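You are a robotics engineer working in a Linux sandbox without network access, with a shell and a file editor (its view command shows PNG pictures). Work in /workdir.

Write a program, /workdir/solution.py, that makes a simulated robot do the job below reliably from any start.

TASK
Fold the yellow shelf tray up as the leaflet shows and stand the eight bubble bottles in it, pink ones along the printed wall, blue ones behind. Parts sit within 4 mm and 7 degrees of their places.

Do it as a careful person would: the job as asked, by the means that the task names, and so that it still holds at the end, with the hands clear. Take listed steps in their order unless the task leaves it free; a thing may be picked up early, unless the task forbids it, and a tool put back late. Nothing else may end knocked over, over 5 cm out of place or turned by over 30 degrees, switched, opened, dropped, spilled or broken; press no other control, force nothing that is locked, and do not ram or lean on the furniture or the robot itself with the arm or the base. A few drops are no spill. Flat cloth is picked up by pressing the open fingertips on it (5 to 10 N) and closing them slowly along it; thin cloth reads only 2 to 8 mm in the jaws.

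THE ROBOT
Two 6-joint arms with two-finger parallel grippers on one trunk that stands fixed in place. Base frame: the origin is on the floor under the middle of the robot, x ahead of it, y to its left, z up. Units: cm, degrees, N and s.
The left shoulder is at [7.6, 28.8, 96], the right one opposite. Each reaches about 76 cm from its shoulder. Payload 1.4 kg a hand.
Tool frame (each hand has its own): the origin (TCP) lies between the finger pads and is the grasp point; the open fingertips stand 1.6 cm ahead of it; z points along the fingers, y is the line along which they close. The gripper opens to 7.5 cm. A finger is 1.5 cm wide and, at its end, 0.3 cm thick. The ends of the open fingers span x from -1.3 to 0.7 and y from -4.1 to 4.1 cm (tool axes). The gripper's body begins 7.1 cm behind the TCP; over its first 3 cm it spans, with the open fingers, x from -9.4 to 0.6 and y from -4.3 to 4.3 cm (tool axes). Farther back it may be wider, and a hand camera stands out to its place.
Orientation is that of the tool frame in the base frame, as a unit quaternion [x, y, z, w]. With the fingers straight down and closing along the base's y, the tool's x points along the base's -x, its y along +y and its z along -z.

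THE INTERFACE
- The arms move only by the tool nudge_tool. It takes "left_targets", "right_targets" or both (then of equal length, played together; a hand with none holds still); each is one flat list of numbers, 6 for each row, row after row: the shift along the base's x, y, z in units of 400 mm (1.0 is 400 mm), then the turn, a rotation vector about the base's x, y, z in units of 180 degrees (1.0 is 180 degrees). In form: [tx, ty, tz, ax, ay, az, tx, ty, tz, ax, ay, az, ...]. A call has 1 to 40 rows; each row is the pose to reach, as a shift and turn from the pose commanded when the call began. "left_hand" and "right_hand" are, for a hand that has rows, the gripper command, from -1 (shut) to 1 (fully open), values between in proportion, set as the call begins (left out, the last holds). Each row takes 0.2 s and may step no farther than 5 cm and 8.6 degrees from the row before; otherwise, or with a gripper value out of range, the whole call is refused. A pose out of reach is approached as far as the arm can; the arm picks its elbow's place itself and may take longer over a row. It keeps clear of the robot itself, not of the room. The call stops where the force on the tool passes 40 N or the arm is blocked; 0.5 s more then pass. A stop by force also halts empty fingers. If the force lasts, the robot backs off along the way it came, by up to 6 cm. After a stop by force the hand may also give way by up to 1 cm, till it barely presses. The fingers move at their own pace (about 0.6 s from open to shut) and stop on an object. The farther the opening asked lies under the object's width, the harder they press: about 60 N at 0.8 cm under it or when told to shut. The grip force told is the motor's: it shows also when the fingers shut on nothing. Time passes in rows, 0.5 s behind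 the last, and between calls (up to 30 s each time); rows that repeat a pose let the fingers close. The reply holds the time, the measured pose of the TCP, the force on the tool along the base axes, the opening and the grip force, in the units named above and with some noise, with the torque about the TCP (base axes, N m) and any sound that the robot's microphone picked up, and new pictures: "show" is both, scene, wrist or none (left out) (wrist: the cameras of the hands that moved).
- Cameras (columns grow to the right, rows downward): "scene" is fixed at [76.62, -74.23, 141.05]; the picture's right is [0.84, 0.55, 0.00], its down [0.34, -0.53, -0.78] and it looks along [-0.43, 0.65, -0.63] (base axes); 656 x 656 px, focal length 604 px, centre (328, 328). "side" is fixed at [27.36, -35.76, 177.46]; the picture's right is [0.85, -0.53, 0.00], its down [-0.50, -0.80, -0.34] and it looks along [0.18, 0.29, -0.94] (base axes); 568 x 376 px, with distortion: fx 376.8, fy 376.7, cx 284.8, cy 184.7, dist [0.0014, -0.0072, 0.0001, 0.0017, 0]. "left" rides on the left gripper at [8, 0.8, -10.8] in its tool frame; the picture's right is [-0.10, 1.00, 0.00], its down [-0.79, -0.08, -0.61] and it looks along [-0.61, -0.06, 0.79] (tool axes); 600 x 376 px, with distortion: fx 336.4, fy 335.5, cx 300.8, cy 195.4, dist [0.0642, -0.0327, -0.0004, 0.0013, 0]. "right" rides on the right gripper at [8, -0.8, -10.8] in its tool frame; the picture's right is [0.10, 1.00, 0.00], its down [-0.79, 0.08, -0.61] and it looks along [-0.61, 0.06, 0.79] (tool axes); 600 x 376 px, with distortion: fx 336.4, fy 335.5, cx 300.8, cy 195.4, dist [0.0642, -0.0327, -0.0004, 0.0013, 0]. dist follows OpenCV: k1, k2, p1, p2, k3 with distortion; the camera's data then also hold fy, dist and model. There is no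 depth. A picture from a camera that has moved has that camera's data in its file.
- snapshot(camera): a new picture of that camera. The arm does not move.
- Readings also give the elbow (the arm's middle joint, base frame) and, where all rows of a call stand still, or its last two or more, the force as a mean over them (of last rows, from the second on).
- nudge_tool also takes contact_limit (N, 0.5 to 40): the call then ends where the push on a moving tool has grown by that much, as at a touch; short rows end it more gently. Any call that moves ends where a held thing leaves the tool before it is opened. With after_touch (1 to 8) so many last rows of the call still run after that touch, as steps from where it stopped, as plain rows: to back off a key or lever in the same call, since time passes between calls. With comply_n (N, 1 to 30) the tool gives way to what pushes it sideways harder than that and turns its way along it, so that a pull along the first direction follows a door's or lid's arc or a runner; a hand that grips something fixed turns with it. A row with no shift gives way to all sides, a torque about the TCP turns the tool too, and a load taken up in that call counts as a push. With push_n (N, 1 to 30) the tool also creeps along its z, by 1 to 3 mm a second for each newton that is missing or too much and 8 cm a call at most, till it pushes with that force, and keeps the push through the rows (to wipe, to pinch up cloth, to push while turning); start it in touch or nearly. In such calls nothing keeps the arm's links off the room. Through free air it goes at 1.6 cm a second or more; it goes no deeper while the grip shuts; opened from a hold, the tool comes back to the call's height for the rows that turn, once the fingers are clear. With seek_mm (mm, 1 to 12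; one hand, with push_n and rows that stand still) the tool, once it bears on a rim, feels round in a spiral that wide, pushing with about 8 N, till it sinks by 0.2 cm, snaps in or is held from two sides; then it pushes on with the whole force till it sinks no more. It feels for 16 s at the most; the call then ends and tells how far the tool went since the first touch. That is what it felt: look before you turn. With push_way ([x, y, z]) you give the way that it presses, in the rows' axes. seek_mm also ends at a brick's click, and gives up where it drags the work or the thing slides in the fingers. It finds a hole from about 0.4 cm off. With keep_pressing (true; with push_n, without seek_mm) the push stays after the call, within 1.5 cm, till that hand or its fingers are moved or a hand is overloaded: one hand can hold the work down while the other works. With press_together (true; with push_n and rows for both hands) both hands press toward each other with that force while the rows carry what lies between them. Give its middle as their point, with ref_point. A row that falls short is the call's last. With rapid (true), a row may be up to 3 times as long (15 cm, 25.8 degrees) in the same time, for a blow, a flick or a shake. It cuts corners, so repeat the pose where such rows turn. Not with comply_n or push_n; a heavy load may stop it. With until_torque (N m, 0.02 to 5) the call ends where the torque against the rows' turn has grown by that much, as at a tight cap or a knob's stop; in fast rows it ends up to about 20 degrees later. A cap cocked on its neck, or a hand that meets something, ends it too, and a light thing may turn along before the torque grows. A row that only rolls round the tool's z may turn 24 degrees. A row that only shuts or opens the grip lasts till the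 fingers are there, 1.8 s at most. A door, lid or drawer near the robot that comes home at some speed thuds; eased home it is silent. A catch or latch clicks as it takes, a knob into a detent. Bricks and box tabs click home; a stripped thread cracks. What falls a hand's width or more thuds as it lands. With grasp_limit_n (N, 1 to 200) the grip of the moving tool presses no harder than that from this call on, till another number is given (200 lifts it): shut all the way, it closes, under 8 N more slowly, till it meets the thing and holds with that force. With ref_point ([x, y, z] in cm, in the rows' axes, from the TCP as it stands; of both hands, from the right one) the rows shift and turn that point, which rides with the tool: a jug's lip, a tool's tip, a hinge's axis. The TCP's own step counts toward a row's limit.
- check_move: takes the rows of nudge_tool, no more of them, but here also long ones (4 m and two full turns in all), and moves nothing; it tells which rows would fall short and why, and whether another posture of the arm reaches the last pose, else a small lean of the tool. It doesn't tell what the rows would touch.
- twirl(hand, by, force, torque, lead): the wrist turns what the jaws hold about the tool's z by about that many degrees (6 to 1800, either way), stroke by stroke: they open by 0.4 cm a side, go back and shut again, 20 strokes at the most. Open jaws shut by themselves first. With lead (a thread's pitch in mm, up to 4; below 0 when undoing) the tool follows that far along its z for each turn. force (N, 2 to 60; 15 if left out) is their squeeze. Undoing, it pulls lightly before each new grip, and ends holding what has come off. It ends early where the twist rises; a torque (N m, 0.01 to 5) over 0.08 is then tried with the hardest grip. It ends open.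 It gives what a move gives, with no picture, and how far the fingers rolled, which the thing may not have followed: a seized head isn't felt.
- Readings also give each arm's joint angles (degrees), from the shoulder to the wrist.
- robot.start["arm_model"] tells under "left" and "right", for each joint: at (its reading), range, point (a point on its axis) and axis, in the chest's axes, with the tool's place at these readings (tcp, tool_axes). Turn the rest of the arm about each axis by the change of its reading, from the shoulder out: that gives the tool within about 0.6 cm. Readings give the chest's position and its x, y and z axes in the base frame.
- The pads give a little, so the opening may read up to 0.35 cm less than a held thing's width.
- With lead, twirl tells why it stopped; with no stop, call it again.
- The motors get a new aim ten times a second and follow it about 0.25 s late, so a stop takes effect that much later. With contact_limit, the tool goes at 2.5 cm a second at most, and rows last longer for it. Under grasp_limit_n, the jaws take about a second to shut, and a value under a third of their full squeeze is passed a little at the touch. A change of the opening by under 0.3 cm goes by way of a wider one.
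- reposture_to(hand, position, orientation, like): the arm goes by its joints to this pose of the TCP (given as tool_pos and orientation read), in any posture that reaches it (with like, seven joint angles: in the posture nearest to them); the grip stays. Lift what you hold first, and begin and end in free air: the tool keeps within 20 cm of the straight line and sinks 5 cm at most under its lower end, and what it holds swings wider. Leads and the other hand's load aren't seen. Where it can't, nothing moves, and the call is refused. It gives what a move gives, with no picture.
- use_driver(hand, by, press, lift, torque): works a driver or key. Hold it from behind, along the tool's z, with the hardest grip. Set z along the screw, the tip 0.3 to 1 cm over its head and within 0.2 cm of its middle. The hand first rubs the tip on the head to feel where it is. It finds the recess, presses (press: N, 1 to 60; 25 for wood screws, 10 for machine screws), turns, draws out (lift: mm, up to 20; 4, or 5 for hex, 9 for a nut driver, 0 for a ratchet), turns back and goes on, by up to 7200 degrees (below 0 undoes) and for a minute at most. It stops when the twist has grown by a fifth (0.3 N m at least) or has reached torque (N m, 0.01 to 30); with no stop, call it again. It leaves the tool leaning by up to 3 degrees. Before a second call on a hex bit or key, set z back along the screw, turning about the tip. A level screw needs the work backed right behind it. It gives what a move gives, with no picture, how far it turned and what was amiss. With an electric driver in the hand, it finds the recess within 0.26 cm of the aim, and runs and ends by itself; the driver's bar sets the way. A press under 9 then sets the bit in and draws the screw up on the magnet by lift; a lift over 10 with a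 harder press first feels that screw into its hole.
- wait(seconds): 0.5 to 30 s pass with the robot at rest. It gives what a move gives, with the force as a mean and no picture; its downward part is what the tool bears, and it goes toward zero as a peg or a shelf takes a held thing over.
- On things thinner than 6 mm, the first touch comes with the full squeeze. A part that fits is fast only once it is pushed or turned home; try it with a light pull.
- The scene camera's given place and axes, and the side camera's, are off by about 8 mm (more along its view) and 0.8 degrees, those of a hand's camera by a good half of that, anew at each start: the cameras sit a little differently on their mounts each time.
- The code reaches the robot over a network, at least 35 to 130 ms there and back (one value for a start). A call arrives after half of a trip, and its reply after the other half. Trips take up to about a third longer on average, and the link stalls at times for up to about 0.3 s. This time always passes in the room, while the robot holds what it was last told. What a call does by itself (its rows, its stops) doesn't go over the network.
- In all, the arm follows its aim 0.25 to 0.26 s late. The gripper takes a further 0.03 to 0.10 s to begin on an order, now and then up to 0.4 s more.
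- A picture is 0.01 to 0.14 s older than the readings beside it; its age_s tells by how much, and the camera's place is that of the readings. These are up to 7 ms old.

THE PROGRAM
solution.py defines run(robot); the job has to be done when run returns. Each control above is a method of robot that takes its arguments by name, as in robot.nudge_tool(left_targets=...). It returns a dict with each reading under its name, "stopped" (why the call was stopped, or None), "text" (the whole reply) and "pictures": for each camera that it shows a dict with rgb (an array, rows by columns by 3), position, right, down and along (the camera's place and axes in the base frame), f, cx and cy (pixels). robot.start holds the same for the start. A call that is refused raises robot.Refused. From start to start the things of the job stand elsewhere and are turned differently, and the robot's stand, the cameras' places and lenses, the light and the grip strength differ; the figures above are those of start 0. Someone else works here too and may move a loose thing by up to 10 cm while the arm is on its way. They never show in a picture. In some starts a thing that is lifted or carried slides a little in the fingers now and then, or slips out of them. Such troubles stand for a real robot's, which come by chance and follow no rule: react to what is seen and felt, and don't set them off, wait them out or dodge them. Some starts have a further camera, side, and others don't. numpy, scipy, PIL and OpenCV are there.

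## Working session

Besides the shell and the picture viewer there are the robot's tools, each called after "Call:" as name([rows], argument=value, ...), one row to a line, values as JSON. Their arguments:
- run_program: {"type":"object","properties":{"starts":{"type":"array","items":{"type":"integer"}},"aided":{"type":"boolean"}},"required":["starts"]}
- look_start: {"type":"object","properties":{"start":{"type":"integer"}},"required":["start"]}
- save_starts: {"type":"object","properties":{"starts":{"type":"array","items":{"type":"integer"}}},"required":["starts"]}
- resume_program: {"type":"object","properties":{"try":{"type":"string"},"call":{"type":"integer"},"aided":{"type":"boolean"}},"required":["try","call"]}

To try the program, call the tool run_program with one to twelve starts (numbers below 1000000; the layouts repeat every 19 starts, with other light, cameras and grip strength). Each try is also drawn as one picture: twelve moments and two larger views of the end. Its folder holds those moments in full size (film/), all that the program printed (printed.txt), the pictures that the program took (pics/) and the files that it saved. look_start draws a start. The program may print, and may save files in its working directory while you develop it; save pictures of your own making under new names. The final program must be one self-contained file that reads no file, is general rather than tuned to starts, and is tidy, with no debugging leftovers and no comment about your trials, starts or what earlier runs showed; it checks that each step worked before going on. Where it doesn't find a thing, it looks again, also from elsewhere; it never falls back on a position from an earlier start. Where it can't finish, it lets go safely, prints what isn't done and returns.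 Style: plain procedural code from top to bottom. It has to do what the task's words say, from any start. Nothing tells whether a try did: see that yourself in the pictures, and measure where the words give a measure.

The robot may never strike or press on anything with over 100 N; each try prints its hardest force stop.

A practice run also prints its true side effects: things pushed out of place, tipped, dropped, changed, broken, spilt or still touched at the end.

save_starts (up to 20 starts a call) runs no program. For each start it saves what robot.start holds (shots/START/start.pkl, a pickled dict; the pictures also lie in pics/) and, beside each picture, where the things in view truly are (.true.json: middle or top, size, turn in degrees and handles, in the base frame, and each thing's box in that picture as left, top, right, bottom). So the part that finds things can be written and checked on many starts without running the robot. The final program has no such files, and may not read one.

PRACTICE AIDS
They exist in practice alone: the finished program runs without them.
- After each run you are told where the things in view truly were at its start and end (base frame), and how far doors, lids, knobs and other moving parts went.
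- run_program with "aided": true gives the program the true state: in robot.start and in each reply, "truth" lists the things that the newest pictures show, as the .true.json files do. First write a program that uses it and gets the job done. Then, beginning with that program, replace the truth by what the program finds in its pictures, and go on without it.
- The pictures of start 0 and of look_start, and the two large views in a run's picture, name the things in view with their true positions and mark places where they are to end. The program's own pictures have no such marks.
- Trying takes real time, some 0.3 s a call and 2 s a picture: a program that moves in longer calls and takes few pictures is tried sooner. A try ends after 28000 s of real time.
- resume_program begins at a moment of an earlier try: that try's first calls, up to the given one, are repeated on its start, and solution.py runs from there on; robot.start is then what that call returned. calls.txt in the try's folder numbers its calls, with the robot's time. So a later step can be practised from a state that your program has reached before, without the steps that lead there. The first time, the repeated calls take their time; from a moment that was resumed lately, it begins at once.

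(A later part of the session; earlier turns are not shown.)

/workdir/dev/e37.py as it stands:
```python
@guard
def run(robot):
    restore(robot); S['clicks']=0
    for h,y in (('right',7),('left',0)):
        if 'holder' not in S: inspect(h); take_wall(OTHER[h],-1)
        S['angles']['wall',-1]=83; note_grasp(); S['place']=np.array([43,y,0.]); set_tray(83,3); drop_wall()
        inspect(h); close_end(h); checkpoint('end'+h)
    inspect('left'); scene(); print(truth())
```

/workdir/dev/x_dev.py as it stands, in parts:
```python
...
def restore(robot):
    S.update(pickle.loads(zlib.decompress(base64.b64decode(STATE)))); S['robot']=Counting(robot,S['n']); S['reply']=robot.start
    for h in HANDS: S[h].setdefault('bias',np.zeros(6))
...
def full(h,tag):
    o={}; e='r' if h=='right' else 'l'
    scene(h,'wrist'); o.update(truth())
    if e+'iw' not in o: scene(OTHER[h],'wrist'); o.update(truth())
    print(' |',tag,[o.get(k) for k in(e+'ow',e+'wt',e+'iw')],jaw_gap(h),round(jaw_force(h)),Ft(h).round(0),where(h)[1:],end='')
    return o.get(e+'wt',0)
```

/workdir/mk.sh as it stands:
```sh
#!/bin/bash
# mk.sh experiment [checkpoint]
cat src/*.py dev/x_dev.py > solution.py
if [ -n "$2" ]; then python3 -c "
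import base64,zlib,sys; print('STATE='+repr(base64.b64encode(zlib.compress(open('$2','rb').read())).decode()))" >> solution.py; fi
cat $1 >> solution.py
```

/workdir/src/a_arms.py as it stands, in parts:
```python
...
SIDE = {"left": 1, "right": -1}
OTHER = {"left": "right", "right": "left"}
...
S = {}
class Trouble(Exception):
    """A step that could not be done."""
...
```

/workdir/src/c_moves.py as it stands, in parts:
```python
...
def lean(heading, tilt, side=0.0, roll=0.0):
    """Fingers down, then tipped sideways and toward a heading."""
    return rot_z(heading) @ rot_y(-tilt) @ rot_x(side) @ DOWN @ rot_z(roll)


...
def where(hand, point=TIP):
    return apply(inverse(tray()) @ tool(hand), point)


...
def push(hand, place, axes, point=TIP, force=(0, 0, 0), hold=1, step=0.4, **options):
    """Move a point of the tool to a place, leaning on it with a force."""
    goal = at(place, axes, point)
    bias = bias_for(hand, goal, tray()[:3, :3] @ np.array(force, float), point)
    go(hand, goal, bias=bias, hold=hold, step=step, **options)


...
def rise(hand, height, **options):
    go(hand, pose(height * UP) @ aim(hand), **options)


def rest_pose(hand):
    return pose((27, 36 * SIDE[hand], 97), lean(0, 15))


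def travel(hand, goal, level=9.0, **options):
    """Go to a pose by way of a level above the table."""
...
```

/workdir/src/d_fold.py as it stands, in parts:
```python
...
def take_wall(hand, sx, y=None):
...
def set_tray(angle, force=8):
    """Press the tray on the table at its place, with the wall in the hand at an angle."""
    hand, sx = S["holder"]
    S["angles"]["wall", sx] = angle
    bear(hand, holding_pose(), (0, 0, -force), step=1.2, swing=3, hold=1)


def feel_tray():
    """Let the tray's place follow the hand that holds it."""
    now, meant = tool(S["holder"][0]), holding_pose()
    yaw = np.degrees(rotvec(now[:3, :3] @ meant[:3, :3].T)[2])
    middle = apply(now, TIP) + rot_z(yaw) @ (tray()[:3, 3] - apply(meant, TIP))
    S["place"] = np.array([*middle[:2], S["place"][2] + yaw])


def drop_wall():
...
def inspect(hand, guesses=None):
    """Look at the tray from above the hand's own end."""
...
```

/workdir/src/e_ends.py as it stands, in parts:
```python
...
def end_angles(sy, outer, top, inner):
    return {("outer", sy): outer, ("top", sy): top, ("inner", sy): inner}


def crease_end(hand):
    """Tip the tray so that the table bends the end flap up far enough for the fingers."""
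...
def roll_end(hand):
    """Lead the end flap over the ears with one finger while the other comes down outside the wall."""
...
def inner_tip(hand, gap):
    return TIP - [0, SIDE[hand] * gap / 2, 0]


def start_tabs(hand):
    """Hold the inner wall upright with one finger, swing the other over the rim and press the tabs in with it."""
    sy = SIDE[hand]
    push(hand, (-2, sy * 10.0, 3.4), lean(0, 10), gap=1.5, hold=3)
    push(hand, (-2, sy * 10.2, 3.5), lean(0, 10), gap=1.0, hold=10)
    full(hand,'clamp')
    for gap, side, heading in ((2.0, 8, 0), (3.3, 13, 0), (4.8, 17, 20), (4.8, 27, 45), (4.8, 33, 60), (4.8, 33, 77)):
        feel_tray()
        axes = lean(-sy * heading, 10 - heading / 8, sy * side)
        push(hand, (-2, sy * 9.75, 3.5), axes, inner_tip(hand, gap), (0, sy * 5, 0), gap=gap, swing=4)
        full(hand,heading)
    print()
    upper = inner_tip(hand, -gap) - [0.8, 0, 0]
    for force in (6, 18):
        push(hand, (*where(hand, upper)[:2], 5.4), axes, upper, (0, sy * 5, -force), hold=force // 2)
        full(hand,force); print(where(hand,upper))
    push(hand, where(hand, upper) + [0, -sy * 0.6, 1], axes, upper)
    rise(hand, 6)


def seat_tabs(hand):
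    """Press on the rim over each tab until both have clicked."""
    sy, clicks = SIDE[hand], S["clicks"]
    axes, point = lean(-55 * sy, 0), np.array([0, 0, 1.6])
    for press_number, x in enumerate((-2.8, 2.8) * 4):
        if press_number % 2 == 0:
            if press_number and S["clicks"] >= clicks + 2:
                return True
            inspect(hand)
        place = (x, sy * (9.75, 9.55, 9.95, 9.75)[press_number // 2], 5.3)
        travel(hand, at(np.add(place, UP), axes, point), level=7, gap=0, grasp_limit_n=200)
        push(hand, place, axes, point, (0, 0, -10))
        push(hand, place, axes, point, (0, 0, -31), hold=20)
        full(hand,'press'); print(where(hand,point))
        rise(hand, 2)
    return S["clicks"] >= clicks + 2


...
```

```bash
cd /workdir && ls runs | tail -5 && ls runs/087_start12 runs/087_start12/pics | head -80 && tail -c 2500 runs/087_start12/printed.txt && cat dev/x_common.py && ls dev
```

```text
083_start12
084_start12
085_start12
086_start12
087_start12
runs/087_start12:
calls.txt
ck_preright.pkl
film
film.png
pics
printed.txt
solution.py
v_255.pkl
v_268.pkl
v_273.pkl
v_279.pkl
v_319.pkl

runs/087_start12/pics:
299_right.json
299_right.png
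305_right.json
305_right.png
313_scene.json
313_scene.png
318_right.json
318_right.png
323_right.json
323_right.png
330_right.json
330_right.png
349_right.json
349_right.png
351_right.json
351_right.png
353_right.json
353_right.png
355_right.json
355_right.png
357_right.json
357_right.png
359_right.json
359_right.png
361_right.json
361_right.png
363_right.json
363_right.png
365_right.json
365_right.png
372_right.json
372_right.png

 look255 0.77 [43.29  6.7  -0.43] [-0.01  0.8   1.57] 
 [pinch T=([43.2, 5.9, 74.1], -92.0, 0) fw=79.2 lfe=91.0 lbe=96.8 bw=80.2 rfe=86.9 g0.22/58 F-2,-1,4 [-5.91  4.05  2.21]] [tipped T=([43.5, 11.3, 83.8], -91.0, 56) fw=82.6 rbe=97.8 g0.22/58 F-1,2,1]

 look268 0.83 [42.57  7.27  0.31] [-0.13  0.87  1.31] fw=79/84.7 row=23/ rwt=2/1.3 riw=2/1.4

 look273 0.86 [42.71  7.31  0.45] [-0.29  1.01  1.45] 
 [pinch T=([42.8, 6.3, 74.1], -91.0, 0) fw=79.3 riw=1.4 g0.18/57 F-3,-0,6 [-5.78  6.37  2.23]]
 look279 0.75 [42.73  7.18  0.92] [-0.27  0.98  1.92] 

checkpoint preright call 292
 | clamp [89.6, 69.7, 106.4] 1.04 3 [ 0.  0. -2.] [-10.24   3.28] | 0 [89.8, 69.8, 108.8] 2.04 2 [-1.  2.  1.] [-11.14   3.93] | 0 [89.6, 70.8, 106.0] 3.37 2 [-2.  3.  2.] [-11.26   4.13] | 20 [89.6, 70.8, 106.0] 4.81 2 [0. 5. 1.] [-11.84   4.39] | 45 [89.6, 70.8, 106.0] 4.77 1 [1. 8. 2.] [-11.2    4.51] | 60 [89.6, 70.8, 106.0] 4.77 1 [1. 7. 0.] [-10.65   4.74] | 77 [89.6, 70.8, 106.1] 4.77 1 [1. 7. 1.] [-10.23   5.01]
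 | 6 [89.6, 70.8, 106.1] 4.77 0 [1. 5. 6.] [-10.02   4.17][ 1.88 -9.75  5.48]
 | 18 [89.6, 70.8, 106.1] 4.85 4 [ 0.  3. 18.] [-10.07   4.19][ 1.84 -9.79  5.51]

 look319 0.68 [42.65  6.64 -0.7 ] [-0.05  0.94  1.3 ] row=49/ rwt=42/45.2 riw=64/61.5
TROUBLE an end wall did not stay shut

import pickle, base64, zlib
np.set_printoptions(suppress=True,precision=2,linewidth=200)
class Counting:
    def __init__(s,r,n=0): s.r=r; s.n=n; s.start=r.start; s.Refused=r.Refused
    def __getattr__(s,k):
        f=getattr(s.r,k)
        def g(*a,**kw):
            s.n+=1; out=f(*a,**kw)
            if out.get('stopped'): print('  STOP call',s.n,out['stopped'])
            if 'out of reach' in out['text']: print('  SHORT call',s.n,[l for l in out['text'].split('\n') if 'out of reach' in l])
            if 'sound' in out['text'] or 'heard' in out['text']: print('  SOUND call',s.n,[l for l in out['text'].split('\n') if 'sound' in l or 'heard' in l])
            return out
        return g
def checkpoint(name):
    d={k:v for k,v in S.items() if k not in('robot','reply')}; d['n']=S['robot'].n
    pickle.dump(d,open(f'ck_{name}.pkl','wb')); print('checkpoint',name,'call',d['n'])
def restore(robot):
    S.update(pickle.loads(zlib.decompress(base64.b64decode(STATE)))); S['robot']=Counting(robot,S['n']); S['reply']=robot.start
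    for h in HANDS: S[h].setdefault('bias',np.zeros(6))
def T(): return tray_frame(S['place'])
def lean(az,tilt,roll=0,side=0): return rot_z(az)@rot_y(-tilt)@rot_x(side)@DOWN@rot_z(roll)
def at(p,R,tip=TIP):
    return T()@pose(np.array(p,float)-R@tip,R)
def tip_in_tray(h,tip=TIP): return apply(inverse(T())@tool(h),tip)
def truth(r=None):
    r=r or S['reply']; o={}
    for t in r.get('truth',[]):
        if 'yellow' in t['name']:
            n=''.join(w[0] for w in t['name'].split()[3:])
            o[n or 'T']=t['now'] if n else (t['centre'],t['yaw'],t['tilt'])
    return o
def say(tag,h,tip=TIP):
    r=S['reply']; print(S['robot'].n,tag,h[0],'tip',tip_in_tray(h,tip),'F',(np.array(r[h+'_force'])@T()[:3,:3]).round(0),'g',r[h+'_finger_gap'],r[h+'_grasp_force'],' '.join(f'{k}={v}' for k,v in truth().items() if (abs(v)>.4 if k!='T' else S.get('lastT')!=v)))
    S['lastT']=truth().get('T',S.get('lastT'))
def azim(h,p):
    w=apply(T(),p); return np.degrees(np.arctan2(w[1]-30*SIDE[h],w[0]-6))-S['place'][2]
def park(h): return pose((27,36*SIDE[h],97),rot_y(-15)@DOWN)
def survey(robot):
    S['robot']=Counting(robot); S['reply']=robot.start; load_arms(robot.start)
    V=[make_view(p) for p in robot.start['pictures'].values()]
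    S['place'],sc=search_blank(V,[v['pose'] for v in V])
    play({h:through(h,[park(h)],4.5,8) for h in HANDS},{h:7.5 for h in HANDS})
    sight=[]; flat=dict.fromkeys(FOLDS,0.)
    for h in HANDS:
        s=SIDE[h]; views=[]
        for p,da,tilt,roll in [((3,0,17),0,12,0),((2,2*s,9),0,15,-45*s),((0,0,8),0,25,30*s),((0,2*s,16),0,15,0)]:
            az=azim(h,p)
            while room(h,at(p,lean(az,tilt,roll)))<4: tilt+=3
            go(h,at(p,lean(az,tilt,roll)),step=4.5,swing=8,hold=1); views.append(snap(h))
        go(h,park(h),step=4.5,swing=8)
        S[h]['mount'],n=fit_mount(views); print(h,'mount',S[h]['mount'][:3,3],n)
        for v in views:
            cam=hand_camera(v)
            if v is views[0]: pl,_=search_blank([v],[cam]); cam=T()@inverse(tray_frame(pl))@cam; c0=cam@inverse(hand_camera(v))
            cam,m=fit_camera(v,c0@hand_camera(v),S['place'],flat,(25,15,8,4,3))
            e=outline_misfit(v,inverse(cam)@T(),flat,m); print(len(e),np.median(np.abs(e)).round(2),end='; ')
            sight.append((v,inverse(T())@cam))
    print('rms',calibrate(sight),S['place'],S['left']['offsets'],S['right']['offsets'])
def camtip(h,angles=None):
    v=snap(h); cam,m=fit_camera(v,S[h]['trim']@hand_camera(v),S['place'],angles or S['angles'],(8,4,3))
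    t=apply(inverse(T())@cam@inverse(S[h]['mount']),TIP); print('  camtip',h[0],t,'model',tip_in_tray(h),len(m[0])); return t
def check(h,*goals):
    base=S[h]['command']; rows=[]; j=S[h]['joints']
    for g in goals:
        j,miss=solve(h,g,j); row=forward(h,j)[0]
        rows+=[float(v) for v in np.r_[(row[:3,3]-base[:3,3])/40,rotvec(row[:3,:3]@base[:3,:3].T)/np.pi]]
    return S['robot'].check_move(**{h+'_targets':rows})
def jac(h,q,tip=np.zeros(3)):
    t,P,A=forward(h,true_joints(h,q)); return np.cross(A,apply(t,tip)-P).T/100
def qnow(h):
    q=np.array(S['reply'][h+'_joint angles'])[JOINTS]; return q
KP=np.array([400,420,420,13,12,10.])
def loaded(h,goal,F,tip=TIP):
    q,_=solve(h,goal,S[h]['joints']); dq=np.degrees(jac(h,q,tip).T@(T()[:3,:3]@np.array(F,float))/KP)
    return forward(h,true_joints(h,q+dq))[0]
def lowest(R,gap=0,which=0):
    """lowest corner of the finger ends (tool coords); which=+-1 picks one finger"""
    c=np.array([(x,s*(gap/2+y),1.6) for x in (-.5,.6) for s in ((which,) if which else (1,-1)) for y in (0,.2)])
    return c[np.argmin(c@R[2])]

def about(p,axis,deg):
    W=turn(axis,deg); p=np.array(p,float); return T()@pose(p-W@p,W)@inverse(T())
def scene(h='left'):
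    S['reply']=S['robot'].nudge_tool(**{h+'_targets':[0.]*6},show='scene')
def Ft(h): return np.array(S['reply'][h+'_force'])@T()[:3,:3]
def retruth(h='left'):
    t=truth()
    if 'T' not in t: scene(h); t=truth()
    if 'T' in t: S['place']=np.array([*t['T'][0][:2],t['T'][1]+90])
def hold(h,p,R,F=22,gap=0,tip=TIP):
    go(h,at((*p,7),R,tip),at((*p,1.2),R,tip),gap=gap); return go(h,loaded(h,at((*p,.3),R,tip),(0,0,-F),tip),step=.5,hold=1)
def up(h,dz=7,**k): return go(h,pose((0,0,dz))@aim(h),**k)
MID=np.array([.6,0,1.6])
def cop(h,axis):
    r=S['reply']; F=Ft(h); tq=np.array(r[h+'_torque'])@T()[:3,:3]
    tq=tq-np.cross((inverse(T())@tool(h))[:3,:3]@MID/100,F); return 100*tq@axis/max(F[2],3)
def seat(h,c,R0,axis,d,press,want=(-2.3,.5),mid=-1):
    for i in range(9):
        go(h,loaded(h,at(c,turn(axis,d)@R0,MID),(0,0,-press),MID),step=.4,swing=4,hold=2); x=cop(h,axis)
        if want[0]<x<want[1]: break
        d+=np.clip((x-mid)*.2,-.8,.8)
    return d
def grip(h): return S['reply'][h+'_finger_gap'],S['reply'][h+'_grasp_force']
def check2(paths):
    kw={}
    for h,goals in paths.items():
        base=S[h]['command']; rows=[]; j=S[h]['joints']
        for g in goals:
            j,miss=solve(h,g,j); row=forward(h,j)[0]
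            rows+=[float(v) for v in np.r_[(row[:3,3]-base[:3,3])/40,rotvec(row[:3,:3]@base[:3,:3].T)/np.pi]]
        kw[h+'_targets']=rows
    return S['robot'].r.check_move(**kw)

LOG=[]
def log(h):
    r=S['reply']; LOG.append((h,S[h]['joints']+S[h]['bias'],joints_now(h),np.array(r[h+'_force']),np.array(r[h+'_torque'])))
    pickle.dump(LOG,open('log.pkl','wb'))
def load(h,goal,F,tip=TIP):
    q,_=solve(h,inverse(S[h]['trim'])@goal,S[h]['joints']); return np.degrees(jac(h,q,tip).T@(T()[:3,:3]@np.array(F,float))/KP)
def press(h,R,tip,F,z=None,**k):
    p=tip_in_tray(h,tip)
    if z is not None: p[2]=z
    g=at(p,R,tip); out=go(h,g,bias=load(h,g,F,tip),**k); log(h); return out
def follow(h,g,gain=.7,lead=0,**k):
    b=S[h]['bias']+gain*(S[h]['joints']-joints_now(h)); out=go(h,g,bias=b,**k); log(h); return out
def wait(s): S['reply']=S['robot'].wait(seconds=s)
def hold(h,p,R,F=30,gap=0,tip=TIP):
    go(h,at((*p,9),R,tip),at((*p,1.2),R,tip),gap=gap,grasp_limit_n=200)
    g=at((*p,.2),R,tip); go(h,g,bias=load(h,g,(0,0,-12),tip),step=.4)
    for i in range(2): press(h,R,tip,(0,0,-F),hold=1)
    S['holder']=(h,R,tip,F)
def both(h,g,F,tip,share=.6,**k):
    o,R,t,P=S['holder']; go_=at(tip_in_tray(o,t),R,t)
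    return play({h:through(h,[g],.3,3),o:through(o,[go_])},biases={h:load(h,g,F,tip),o:load(o,go_,(-share*F[0],-share*F[1],-P),t)},**k)
def sync(h,goal=None):
    goal=aim(h) if goal is None else goal
    q,_=solve(h,inverse(S[h]['trim'])@goal,S[h]['joints']); c=forward(h,q)[0]
    S['reply']=S['robot'].reposture_to(hand=h,position=[float(v) for v in c[:3,3]],orientation=[float(v) for v in Rotation.from_matrix(c[:3,:3]).as_quat()],like=[float(v) for v in np.insert(q,2,0)])
    S[h].update(command=c,joints=q,bias=np.zeros(6))
def diff(h):
    r=reading(h,S['reply']); c=S[h]['command']; return (r[:3,3]-c[:3,3]).round(2),np.degrees(rotvec(r[:3,:3]@c[:3,:3].T)).round(1)

def load(h,goal,F,tip=TIP): return bias_for(h,goal,T()[:3,:3]@np.array(F,float),tip)
def press(h,R,tip,F,shift=(0,0,0),hold=1,**k):
    g=at(tip_in_tray(h,tip)+shift,R,tip); go(h,g,bias=load(h,g,F,tip),hold=hold,**k)
def push(h,p,R,tip,F,hold=1,step=.4,**k):
    g=at(p,R,tip); go(h,g,bias=load(h,g,F,tip),hold=hold,step=step,**k)
def hold(h,p,R,F=(0,0,-16),gap=0,tip=TIP):
    go(h,at((*p,9),R,tip),at((*p,1.2),R,tip),gap=gap,grasp_limit_n=200)
    push(h,(*p,.3),R,tip,(0,0,-9)); press(h,R,tip,F)
def guard(f):
    def run(robot):
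        try: f(robot)
        except Trouble as e: print('TROUBLE',e)
    return run
b_vision_old.py
base.py
cal.py
cal2.py
dry.py
e1.py
e10.py
e11.py
e12.py
e13.py
e14.py
e15.py
e16.py
e17.py
e18.py
e19.py
e2.py
e20.py
e21.py
e22.py
e23.py
e24.py
e25.py
e26.py
e27.py
e28.py
e29.py
e3.py
e30.py
e31.py
e32.py
e33.py
e34.py
e35.py
e36.py
e37.py
e4.py
e5.py
e6.py
e7.py
e8.py
e9.py
fing.py
geo.py
kin.py
lay.py
mont.py
off.py
r1.py
rect.py
rectall.py
t.py
t1.py
t2.py
t3.py
t4.py
t_search.py
tv.py
views.pkl
x_common.py
x_dev.py
```

View /workdir/start0/pics/000_scene.png

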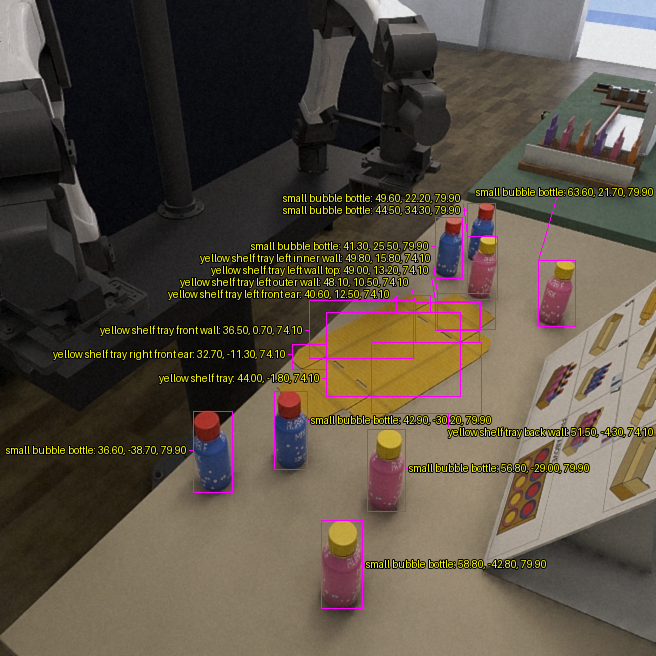

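```bash
cd /workdir && python3 dev/mont.py 1 2 runs/087_start12/pics/349_right.png runs/087_start12/pics/353_right.png runs/087_start12/pics/361_right.png runs/087_start12/pics/365_right.png && cat dev/mont.py
```

```text
import sys,cv2,glob,os,numpy as np
if os.path.exists('/workdir/pics/a.png'): os.remove('/workdir/pics/a.png')
# mont.py scale cols file[:x,y,w,h] ...
sc=float(sys.argv[1]); cols=int(sys.argv[2]); ims=[]
for f,c in [(f,a.split(':')[1:]) for a in sys.argv[3:] for f in sorted(glob.glob(a.split(':')[0]))]:
    im=cv2.imread(f)
    if c: x,y,w,h=map(int,c[0].split(',')); im=im[y:y+h,x:x+w]
    k=sc*(float(c[1]) if len(c)>1 else 1)
    im=cv2.resize((255*(im/255.)**.75).astype('u1'),None,fx=k,fy=k,interpolation=cv2.INTER_CUBIC if k>1 else cv2.INTER_AREA)
    cv2.putText(im,f.split('/')[-1][:-4],(3,14),0,.5,(0,255,0),1); ims.append(im)
H=max(i.shape[0] for i in ims); W=max(i.shape[1] for i in ims)
ims=[np.pad(i,((0,H-i.shape[0]),(0,W-i.shape[1]),(0,0))) for i in ims]
while len(ims)%cols: ims.append(ims[0]*0)
cv2.imwrite('/workdir/pics/a.png',np.vstack([np.hstack(ims[i:i+cols]) for i in range(0,len(ims),cols)]))
```

View /workdir/pics/a.png

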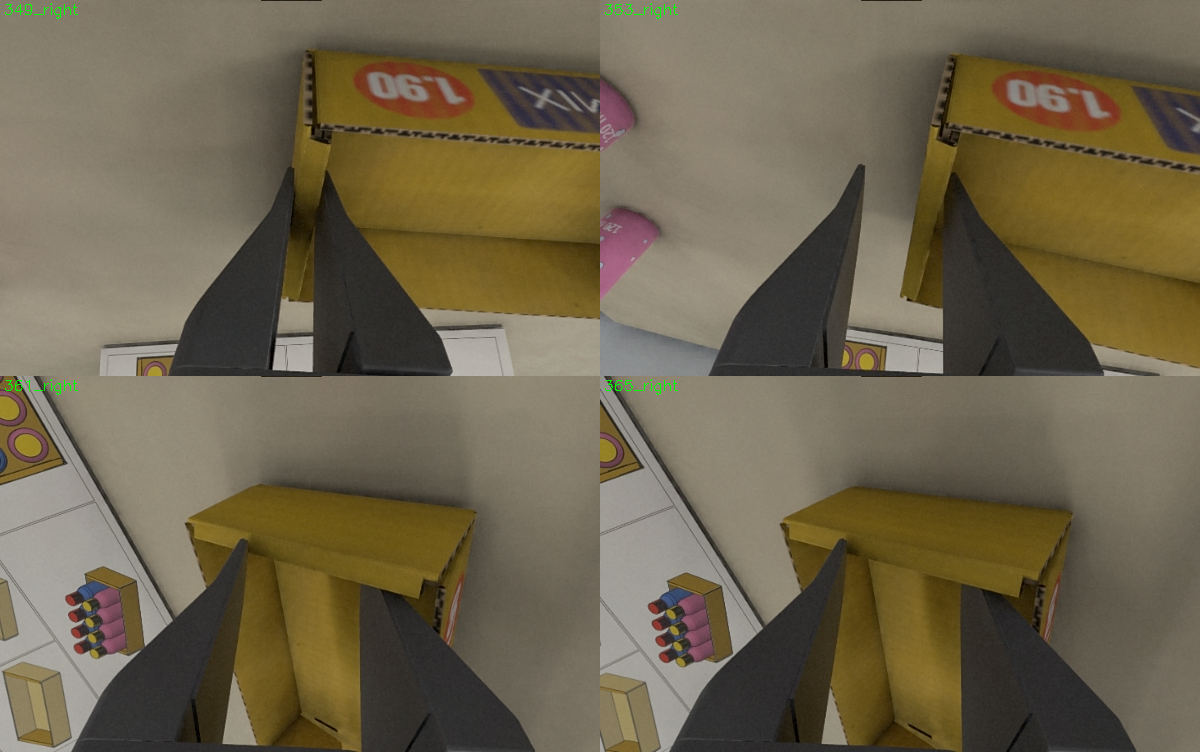

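```bash
cd /workdir && python3 - <<'E'
import re
s=open('src/e_ends.py').read()
a=s.index('def start_tabs'); b=s.index('def seat_tabs')
s=s[:a]+'''def start_tabs(hand):
    """Hold the inner wall upright with one finger, swing the other over the rim and press the tabs in with it."""
    sy, clicks = SIDE[hand], S["clicks"]
    push(hand, (-2, sy * 10.0, 3.2), lean(0, 10), gap=1.5, hold=3)
    push(hand, (-2, sy * 10.2, 3.3), lean(0, 10), gap=0.75, hold=8)
    full(hand,'clamp')
    for gap, side, heading in ((1.3, 4, 0), (2.0, 8, 0), (2.8, 11, 0), (3.6, 14, 0), (4.4, 16, 8), (5.2, 18, 20),
                               (5.2, 27, 45), (5.2, 33, 60), (5.2, 33, 77)):
        feel_tray()
        axes = lean(-sy * heading, 10 - heading / 8, sy * side)
        push(hand, (-2, sy * 9.75, 3.3), axes, inner_tip(hand, gap), (0, sy * 7, 0), gap=gap, swing=4)
        if heading in (20,77) or side==8: full(hand,heading)
    print()
    lower, upper = inner_tip(hand, gap), inner_tip(hand, -gap) - [0.8, 0, 0]
    for _ in range(3):
        push(hand, (*where(hand, lower)[:2], 3.7), axes, lower, (0, sy * 11, 4), step=0.15, hold=3)
        full(hand,'up')
        for force in (8, 28):
            push(hand, (*where(hand, upper)[:2], 5.4), axes, upper, (0, sy * 7, -force), hold=force // 2)
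            full(hand,force); print(where(hand,upper))
        if S["clicks"] > clicks:
            break
    push(hand, where(hand, upper) + [0, -sy * 0.6, 1], axes, upper)
    rise(hand, 6)


'''+s[b:]
open('src/e_ends.py','w').write(s)
E
cat > dev/e38.py <<'E'
@guard
def run(robot):
    restore(robot); S['clicks']=0; h='right'; sy=-1
    start_tabs(h)
    sprung = [end_angles(sy, outer, 43, inner) for outer in range(40, 75, 4) for inner in (50, 57, 64)]
    inspect(h, [end_angles(sy, 89.6, 76, 103), *sprung]); full(h,'end')
E
./mk.sh dev/e38.py runs/087_start12/ck_preright.pkl
```

```text
(no output)
```

Call:
resume_program(try="087_start12", call=292, aided=true)

```text
start 12: the program ran to its end; ended at 589 s after 30 calls; force stops 0; side effects: shelf tray front is still touched; picture: runs/088_start12/film.png
truly, at the start (base frame, cm): yellow shelf tray middle [41.3, 5.9, 74.1], turned -96.0 degrees; small bubble bottle middle [30.9, 36.8, 79.9], turned -14.0 degrees; small bubble bottle middle [32.9, -22.4, 79.9], turned -9.0 degrees; small bubble bottle middle [32.3, 43.9, 79.9], turned 5.0 degrees; small bubble bottle middle [36.4, -37.4, 79.9], turned 78.0 degrees; small bubble bottle middle [43.8, -26.0, 79.9], turned 88.0 degrees; small bubble bottle middle [38.5, 32.4, 79.9], turned 24.0 degrees; small bubble bottle middle [57.7, -31.5, 79.9], turned -5.0 degrees; small bubble bottle middle [56.7, 45.2, 79.9], turned 160.0 degrees; yellow shelf tray left front ear middle [35.0, 19.3, 74.1], turned to -0.0 degrees (shut 90.0, open 0.0); yellow shelf tray right front ear middle [32.2, -5.7, 74.1], turned to 0.0 degrees (shut 90.0, open 0.0); yellow shelf tray right inner wall middle [39.2, -12.5, 74.1], turned to -0.0 degrees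 (shut 90.0, open 0.0); yellow shelf tray right wall top middle [39.5, -9.8, 74.1], turned to -0.0 degrees (shut 90.0, open 0.0); yellow shelf tray left outer wall middle [42.8, 18.9, 74.1], turned to 0.0 degrees (shut 90.0, open 0.0); yellow shelf tray left wall top middle [43.1, 21.6, 74.1], turned to -0.0 degrees (shut 90.0, open 0.0); yellow shelf tray right outer wall middle [39.8, -7.0, 74.1], turned to 0.0 degrees (shut 90.0, open 0.0)
truly, at the end (base frame, cm): yellow shelf tray middle [42.9, 5.3, 74.3], turned -93.0 degrees; small bubble bottle middle [30.9, 36.8, 79.9], turned -14.0 degrees; small bubble bottle middle [32.9, -22.4, 79.9], turned -9.0 degrees; small bubble bottle middle [32.3, 43.9, 79.9], turned 5.0 degrees; small bubble bottle middle [36.4, -37.4, 79.9], turned 78.0 degrees; small bubble bottle middle [43.8, -26.0, 79.9], turned 88.0 degrees; small bubble bottle middle [38.5, 32.4, 79.9], turned 24.0 degrees; small bubble bottle middle [57.7, -31.5, 79.9], turned -5.0 degrees; small bubble bottle middle [56.7, 45.2, 79.9], turned 160.0 degrees; yellow shelf tray left front ear middle [40.1, 15.6, 76.9], turned to 90.9 degrees (shut 90.0, open 0.0); yellow shelf tray front wall middle [37.3, 5.5, 76.8], turned to 87.8 degrees (shut 90.0, open 0.0); yellow shelf tray left outer wall middle [43.5, 18.3, 74.6], turned to 1.0 degrees (shut 90.0, open 0.0); yellow shelf tray left back ear middle [46.7, 15.0, 77.1], turned to 96.7 degrees (shut 90.0, open 0.0); yellow shelf tray left wall top middle [43.6, 21.1, 74.7], turned to 0.3 degrees (shut 90.0, open 0.0); yellow shelf tray right wall top middle [42.4, -5.0, 79.1], turned to 85.0 degrees (shut 90.0, open 0.0); yellow shelf tray back wall middle [48.6, 5.0, 76.8], turned to 83.7 degrees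 (shut 90.0, open 0.0)
truly, parts that move: yellow shelf tray left front ear turns from 90 (shut) to 0 (open) degrees: -0 at the start, -0 to 91 on the way, 90.9 at the end; yellow shelf tray right front ear turns from 90 (shut) to 0 (open) degrees: 0 at the start, 0 to 90.3 on the way, 89.4 at the end; yellow shelf tray right inner wall turns from 90 (shut) to 0 (open) degrees: -0 at the start, -0.1 to 111.3 on the way, 94.1 at the end; yellow shelf tray right wall top turns from 90 (shut) to 0 (open) degrees: -0 at the start, -0 to 86.2 on the way, 85 at the end; yellow shelf tray left outer wall turns from 90 (shut) to 0 (open) degrees: 0 at the start, 0 to 1 on the way, 1 at the end; yellow shelf tray left wall top turns from 90 (shut) to 0 (open) degrees: -0 at the start, -0 to 0.3 on the way, 0.3 at the end; yellow shelf tray right outer wall turns from 90 (shut) to 0 (open) degrees: 0 at the start, 0 to 90.6 on the way, 89.4 at the end; yellow shelf tray front wall turns from 90 (shut) to 0 (open) degrees: 81.8 at the start, 78.1 to 88.8 on the way, 87.8 at the end
 | clamp [90.0, 68.5, 111.3] 0.93 9 [ 3.  2. -0.] [-10.24   3.06] | 0 [89.9, 70.4, 109.7] 2.04 3 [-0.  8.  2.] [-10.8    3.73] | 20 [89.8, 73.3, 106.9] 5.22 3 [1. 8. 3.] [-12.08   4.23] | 77 [89.7, 74.7, 105.6] 5.18 1 [-0.  9.  1.] [-10.38   4.89]
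 | up [89.7, 74.7, 105.6] 5.22 1 [-1. 11.  1.] [-10.74   5.56] | 8 [89.6, 76.9, 103.4] 5.18 0 [-2.  8.  9.] [-10.64   4.07][  2.31 -10.41   5.48]

  SOUND call 313 ['heard: click, click']
 | 28 [89.5, 86.2, 94.4] 5.29 7 [ 1.  7. 24.] [-10.73   3.84][  2.19 -10.52   5.26]

 look320 0.60 [42.72  6.11 -1.16] [-0.18  0.81  1.84] row=91/ rwt=76/85.0 riw=103/
 | end [None, 85.0, None] 5.18 0 [1. 1. 0.] [-13.37  13.79]
```

```bash
cd /workdir && python3 - <<'E'
s=open('src/e_ends.py').read()
a=s.index('def start_tabs')
s=s[:a]+'''def press_tabs(hand):
    """Hold the inner wall upright with one finger and press on the rim with the other until the tabs click."""
    sy, clicks = SIDE[hand], S["clicks"]
    push(hand, (-2, sy * 10.0, 3.2), lean(0, 10), gap=1.5, hold=3)
    push(hand, (-2, sy * 10.2, 3.3), lean(0, 10), gap=0.75, hold=8)
    full(hand,'clamp')
    for gap, side, heading in ((1.3, 4, 0), (2.0, 8, 0), (2.8, 11, 0), (3.6, 14, 0), (4.4, 16, 8), (5.2, 18, 20),
                               (5.2, 27, 45), (5.2, 33, 60), (5.2, 33, 77)):
        feel_tray()
        axes = lean(-sy * heading, 10 - heading / 8, sy * side)
        push(hand, (-2, sy * 9.75, 3.3), axes, inner_tip(hand, gap), (0, sy * 7, 0), gap=gap, swing=4)
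        if heading in (20,77): full(hand,heading)
    lower, upper = inner_tip(hand, gap), inner_tip(hand, -gap) - [0.8, 0, 0]
    for attempt in range(3):
        if attempt:
            push(hand, (*where(hand, lower)[:2], 3.7), axes, lower, (0, sy * 10, 4), step=0.15, hold=3)
        for force, hold in ((8, 3), (20, 3), (29, 18)):
            push(hand, (*where(hand, upper)[:2], 5.4), axes, upper, (0, sy * 6, -force), hold=hold)
            full(hand,force)
        print(where(hand,upper))
        if S["clicks"] > clicks:
            break
    push(hand, where(hand, upper) + [0, -sy * 0.6, 1], axes, upper)
    rise(hand, 6)
    return S["clicks"] > clicks


def close_end(hand):
    sy = SIDE[hand]
    take_wall(OTHER[hand], -1)
    set_tray(83)
    crease_end(hand)
    drop_wall()
    inspect(hand)
    take_wall(OTHER[hand], -1, -6.5 * sy)
    set_tray(89, force=10)
    inspect(hand)
    sprung = [end_angles(sy, outer, 43, inner) for outer in range(40, 75, 4) for inner in (50, 57, 64)]
    sprung += [end_angles(sy, outer, 3, 3) for outer in range(10, 60, 4)]
    for _ in range(3):
        roll_end(hand)
        clicked = press_tabs(hand)
        inspect(hand, [end_angles(sy, 89.6, 83, 96), *sprung])
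        if S["angles"]["outer", sy] > 82:
            break
    else:
        raise Trouble("an end wall did not stay shut")
    drop_wall()
    travel(OTHER[hand], rest_pose(OTHER[hand]))
'''
open('src/e_ends.py','w').write(s)
E
./mk.sh dev/e37.py runs/067_start12/ck_earsright.pkl
```

```text
(no output)
```

Call:
resume_program(try="067_start12", call=249, aided=true)

```text
start 12: the program ran to its end; ended at 622 s after 92 calls; force stops 0; side effects: shelf tray front is still touched; picture: runs/089_start12/film.png
truly, at the start (base frame, cm): yellow shelf tray middle [41.3, 5.9, 74.1], turned -96.0 degrees; small bubble bottle middle [30.9, 36.8, 79.9], turned -14.0 degrees; small bubble bottle middle [32.9, -22.4, 79.9], turned -9.0 degrees; small bubble bottle middle [32.3, 43.9, 79.9], turned 5.0 degrees; small bubble bottle middle [36.4, -37.4, 79.9], turned 78.0 degrees; small bubble bottle middle [43.8, -26.0, 79.9], turned 88.0 degrees; small bubble bottle middle [38.5, 32.4, 79.9], turned 24.0 degrees; small bubble bottle middle [57.7, -31.5, 79.9], turned -5.0 degrees; small bubble bottle middle [56.7, 45.2, 79.9], turned 160.0 degrees; yellow shelf tray left front ear middle [35.0, 19.3, 74.1], turned to -0.0 degrees (shut 90.0, open 0.0); yellow shelf tray right front ear middle [32.2, -5.7, 74.1], turned to 0.0 degrees (shut 90.0, open 0.0); yellow shelf tray right inner wall middle [39.2, -12.5, 74.1], turned to -0.0 degrees (shut 90.0, open 0.0); yellow shelf tray right wall top middle [39.5, -9.8, 74.1], turned to -0.0 degrees (shut 90.0, open 0.0); yellow shelf tray left outer wall middle [42.8, 18.9, 74.1], turned to 0.0 degrees (shut 90.0, open 0.0); yellow shelf tray left wall top middle [43.1, 21.6, 74.1], turned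 to -0.0 degrees (shut 90.0, open 0.0); yellow shelf tray right outer wall middle [39.8, -7.0, 74.1], turned to 0.0 degrees (shut 90.0, open 0.0)
truly, at the end (base frame, cm): yellow shelf tray middle [43.4, -0.9, 75.3], turned -92.0 degrees; small bubble bottle middle [30.9, 36.8, 79.9], turned -14.0 degrees; small bubble bottle middle [32.9, -22.4, 79.9], turned -9.0 degrees; small bubble bottle middle [32.3, 43.9, 79.9], turned 5.0 degrees; small bubble bottle middle [36.4, -37.4, 79.9], turned 78.0 degrees; small bubble bottle middle [43.8, -26.0, 79.9], turned 88.0 degrees; small bubble bottle middle [38.5, 32.4, 79.9], turned 24.0 degrees; small bubble bottle middle [57.7, -31.5, 79.9], turned -5.0 degrees; small bubble bottle middle [56.7, 45.2, 79.9], turned 160.0 degrees; yellow shelf tray front wall middle [37.7, -0.7, 77.4], turned to 86.4 degrees (shut 90.0, open 0.0); yellow shelf tray right front ear middle [39.6, -11.0, 77.5], turned to 89.4 degrees (shut 90.0, open 0.0); yellow shelf tray right inner wall middle [42.9, -10.8, 77.8], turned to 94.5 degrees (shut 90.0, open 0.0); yellow shelf tray right wall top middle [42.7, -11.2, 80.2], turned to 84.6 degrees (shut 90.0, open 0.0); yellow shelf tray right outer wall middle [42.9, -11.5, 77.7], turned to 89.4 degrees (shut 90.0, open 0.0); yellow shelf tray right back ear middle [46.2, -11.3, 78.0], turned to 89.4 degrees (shut 90.0, open 0.0); yellow shelf tray back wall middle [49.0, -1.2, 78.1], turned to 83.7 degrees (shut 90.0, open 0.0)
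truly, parts that move: yellow shelf tray left front ear turns from 90 (shut) to 0 (open) degrees: -0 at the start, -0 to 91 on the way, 90.9 at the end; yellow shelf tray right front ear turns from 90 (shut) to 0 (open) degrees: 0 at the start, 0 to 90.3 on the way, 89.4 at the end; yellow shelf tray right inner wall turns from 90 (shut) to 0 (open) degrees: -0 at the start, -0.1 to 111.2 on the way, 94.5 at the end; yellow shelf tray right wall top turns from 90 (shut) to 0 (open) degrees: -0 at the start, -0 to 86 on the way, 84.6 at the end; yellow shelf tray left outer wall turns from 90 (shut) to 0 (open) degrees: 0 at the start, 0 to 2.2 on the way, 0.4 at the end; yellow shelf tray left wall top turns from 90 (shut) to 0 (open) degrees: -0 at the start, -0 to 0.4 on the way, 0.3 at the end; yellow shelf tray right outer wall turns from 90 (shut) to 0 (open) degrees: 0 at the start, 0 to 90.6 on the way, 89.4 at the end; yellow shelf tray front wall turns from 90 (shut) to 0 (open) degrees: 81.8 at the start, 78.6 to 88.7 on the way, 86.4 at the end

 look255 0.76 [43.24  6.69 -0.34] [0.04 0.79 1.66] 
 [pinch T=([43.2, 5.9, 74.1], -92.0, 0) fw=78.8 lfe=91.0 lbe=96.8 bw=80.2 rfe=86.9 g0.18/58 F-1,0,3 [-5.98  3.96  2.23]] [tipped T=([43.4, 11.3, 83.8], -91.0, 56) fw=82.7 rbe=97.8 g0.18/58 F-2,2,1]

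 look268 0.88 [42.64  7.03 -0.17] [-0.16  0.83  0.83] row=24/ rwt=2/1.3 riw=3/1.4

 look273 0.86 [42.81  7.09  0.09] [-0.29  0.99  2.09] 
 [pinch T=([42.8, 6.1, 74.1], -91.0, 0) fw=79.1 riw=1.3 g0.22/58 F-1,1,4 [-5.97  6.41  2.12]]
 look279 0.76 [42.65  7.05  0.97] [-0.35  0.95  1.97] 
 | clamp [90.2, 68.8, 111.2] 0.89 22 [ 1.  2. -2.] [-10.14   3.07] | 20 [89.8, 74.1, 106.1] 5.29 3 [1. 8. 2.] [-12.07   4.18] | 77 [89.7, 75.2, 105.1] 5.25 0 [-1.  9.  1.] [-10.4    4.92] | 8 [89.6, 77.2, 103.2] 5.25 0 [-0.  6. 10.] [-10.21   3.97]
  SOUND call 311 ['heard: click, click']
 | 20 [89.6, 80.7, 99.7] 5.25 1 [ 0.  4. 19.] [-10.29   3.97] | 29 [89.5, 86.0, 94.6] 5.33 5 [ 4.  5. 24.] [-10.34   3.83][  2.05 -10.13   5.27]

 look320 0.59 [42.59  6.09 -1.11] [-0.11  0.79  1.89] row=90/ rwt=83/84.6 riw=96/

checkpoint endright call 324

 look326 0.53 [43.63  5.64 -1.54] [0.03 1.14 1.46] rbe=98/89.4
 [pinch T=([43.6, 4.4, 74.5], -94.0, 4) fw=87.0 rfe=89.4 riw=94.5 rwt=84.6 row=89.4 rbe=89.4 bw=83.7 g0.18/58 F-0,-0,5 [-5.77 -4.04  2.18]]
 look335 0.58 [43.49  0.25 -0.48] [0.39 1.25 1.52] rbe=98/89.4
 [pinch T=([43.4, -1.0, 74.5], -92.0, 3) g0.18/58 F-0,1,6 [-5.74 -4.09  2.21]]TROUBLE the right arm cannot reach [37.5 -4.9 89.5]
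```

```bash
cd /workdir && cat dev/lay.py dev/off.py dev/e25.py dev/e30.py && python3 dev/lay.py && ls shots/0 shots/0/pics
```

```text
import json,glob,numpy as np
def layout(n):
    T=None;B=[]
    for f in glob.glob(f'/workdir/shots/{n}/pics/*.true.json'):
        for t in json.load(open(f))['things']:
            if t['name']=='yellow shelf tray': T=(t['centre'][0],t['centre'][1],t['yaw']+90)
            if 'bottle' in t['name'] and t['centre'][:2] not in B: B.append(t['centre'][:2])
    return np.array(T),np.array(B)
if __name__=='__main__':
  for n in range(19):
    T,B=layout(n); a=np.radians(T[2]); R=np.array([[np.cos(a),-np.sin(a)],[np.sin(a),np.cos(a)]]); b=(B-T[:2])@R
    b=b[np.argsort(b[:,1])]
    print(n,T,' '.join(f'({x:.0f},{y:.0f})' for x,y in b))
import pickle,glob
for f in sorted(glob.glob('/workdir/src/*.py'))+['/workdir/dev/x_dev.py']: exec(open(f).read())
S.update(pickle.load(open('/workdir/runs/005_start12/ck_survey.pkl','rb')))
@guard
def run(robot):
    restore(robot); scene()
    raise_wall('right',-1,(38,5,-8)); checkpoint('fw')
    raise_wall('right',1); checkpoint('walls')
@guard
def run(robot):
    restore(robot); tlook(); S['angles']={k:(v if v>5 else 0) for k,v in S['angles'].items()}
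    inspect('right'); take_wall('left',-1)
    S['place']=np.array([43,0,0.]); set_tray(82,force=3); drop_wall()
    for h in ('left','right'):
        for sx in (1,-1):
            if 'holder' in S: drop_wall()
            inspect(h); take_wall(OTHER[h],sx); set_tray(82); inspect(h)
            fold_ear(h,sx); inspect(h,{('ear',sx,SIDE[h]):(-5,150)})
        checkpoint('ears'+h)
0 [ 44.   -1.8 -18. ] (4,-37) (27,-34) (8,-27) (21,-22) (-2,25) (-11,25) (11,28) (-11,34)
1 [ 44.5  -2.1 -19. ] (12,-40) (4,-35) (13,-29) (25,-25) (-14,16) (0,30) (-15,32) (8,37)
2 [ 36.9   9.8 -11. ] (-2,-45) (5,-42) (-2,-34) (12,-29) (-15,14) (8,19) (1,31) (-17,35)
3 [48.2 -2.2 13. ] (-4,-48) (-15,-40) (-18,-32) (4,-27) (-8,19) (23,26) (1,27) (-2,36)
4 [48.9  7.8 25. ] (-23,-40) (-9,-40) (-10,-29) (-20,-21) (18,16) (25,22) (1,31) (10,41)
5 [31.8  4.7 -9. ] (-2,-47) (25,-39) (2,-36) (9,-32) (-13,12) (7,27) (-7,27) (10,36)
6 [41.6 -8.6 -4. ] (-7,-36) (5,-35) (7,-25) (-9,-22) (-1,32) (-10,32) (13,34) (-13,40)
7 [37.9 13.  24. ] (-8,-47) (-25,-33) (-6,-31) (-17,-26) (20,23) (-1,25) (5,30) (13,37)
8 [46.4  6.6 31. ] (-21,-39) (-29,-34) (-11,-27) (-28,-17) (16,10) (13,22) (1,28) (13,36)
9 [48.9  0.3 14. ] (-10,-36) (-17,-34) (6,-30) (-13,-21) (20,30) (-6,31) (-1,38) (24,38)
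10 [49.1  4.1  4. ] (4,-49) (-16,-45) (1,-37) (-10,-35) (7,18) (-11,22) (-8,31) (15,37)
11 [ 43.7  -1.5 -15. ] (6,-45) (-3,-35) (23,-34) (20,-23) (-16,17) (-8,22) (-20,27) (-7,29)
12 [41.3  5.9 -6. ] (-0,-44) (20,-35) (6,-31) (-5,-29) (-6,26) (-14,30) (-13,37) (11,41)
13 [36.8  2.6 -7. ] (-1,-40) (-9,-35) (7,-34) (-10,-26) (-18,24) (-9,24) (4,29) (-17,38)
14 [36.7  7.4 12. ] (-14,-38) (7,-28) (-8,-28) (-16,-25) (19,19) (2,27) (-2,35) (25,37)
15 [50.7 -2.4 -7. ] (-9,-45) (8,-40) (-10,-32) (6,-29) (-18,21) (-1,26) (9,30) (-15,33)
16 [ 36.7  -2.9 -24. ] (13,-39) (20,-36) (8,-28) (18,-22) (-16,23) (2,23) (-12,31) (-20,36)
17 [ 51.9 -10.3   1. ] (-6,-42) (10,-37) (-11,-28) (-3,-28) (9,24) (-9,30) (-7,37) (-13,42)
18 [ 37.7 -10.1  21. ] (-21,-38) (-5,-31) (10,-29) (-13,-27) (21,21) (11,28) (25,34) (10,39)
shots/0:
pics
start.pkl

shots/0/pics:
000_left.json
000_left.png
000_left.true.json
000_right.json
000_right.png
000_right.true.json
000_scene.json
000_scene.png
000_scene.true.json
000_side.json
000_side.png
000_side.true.json
```

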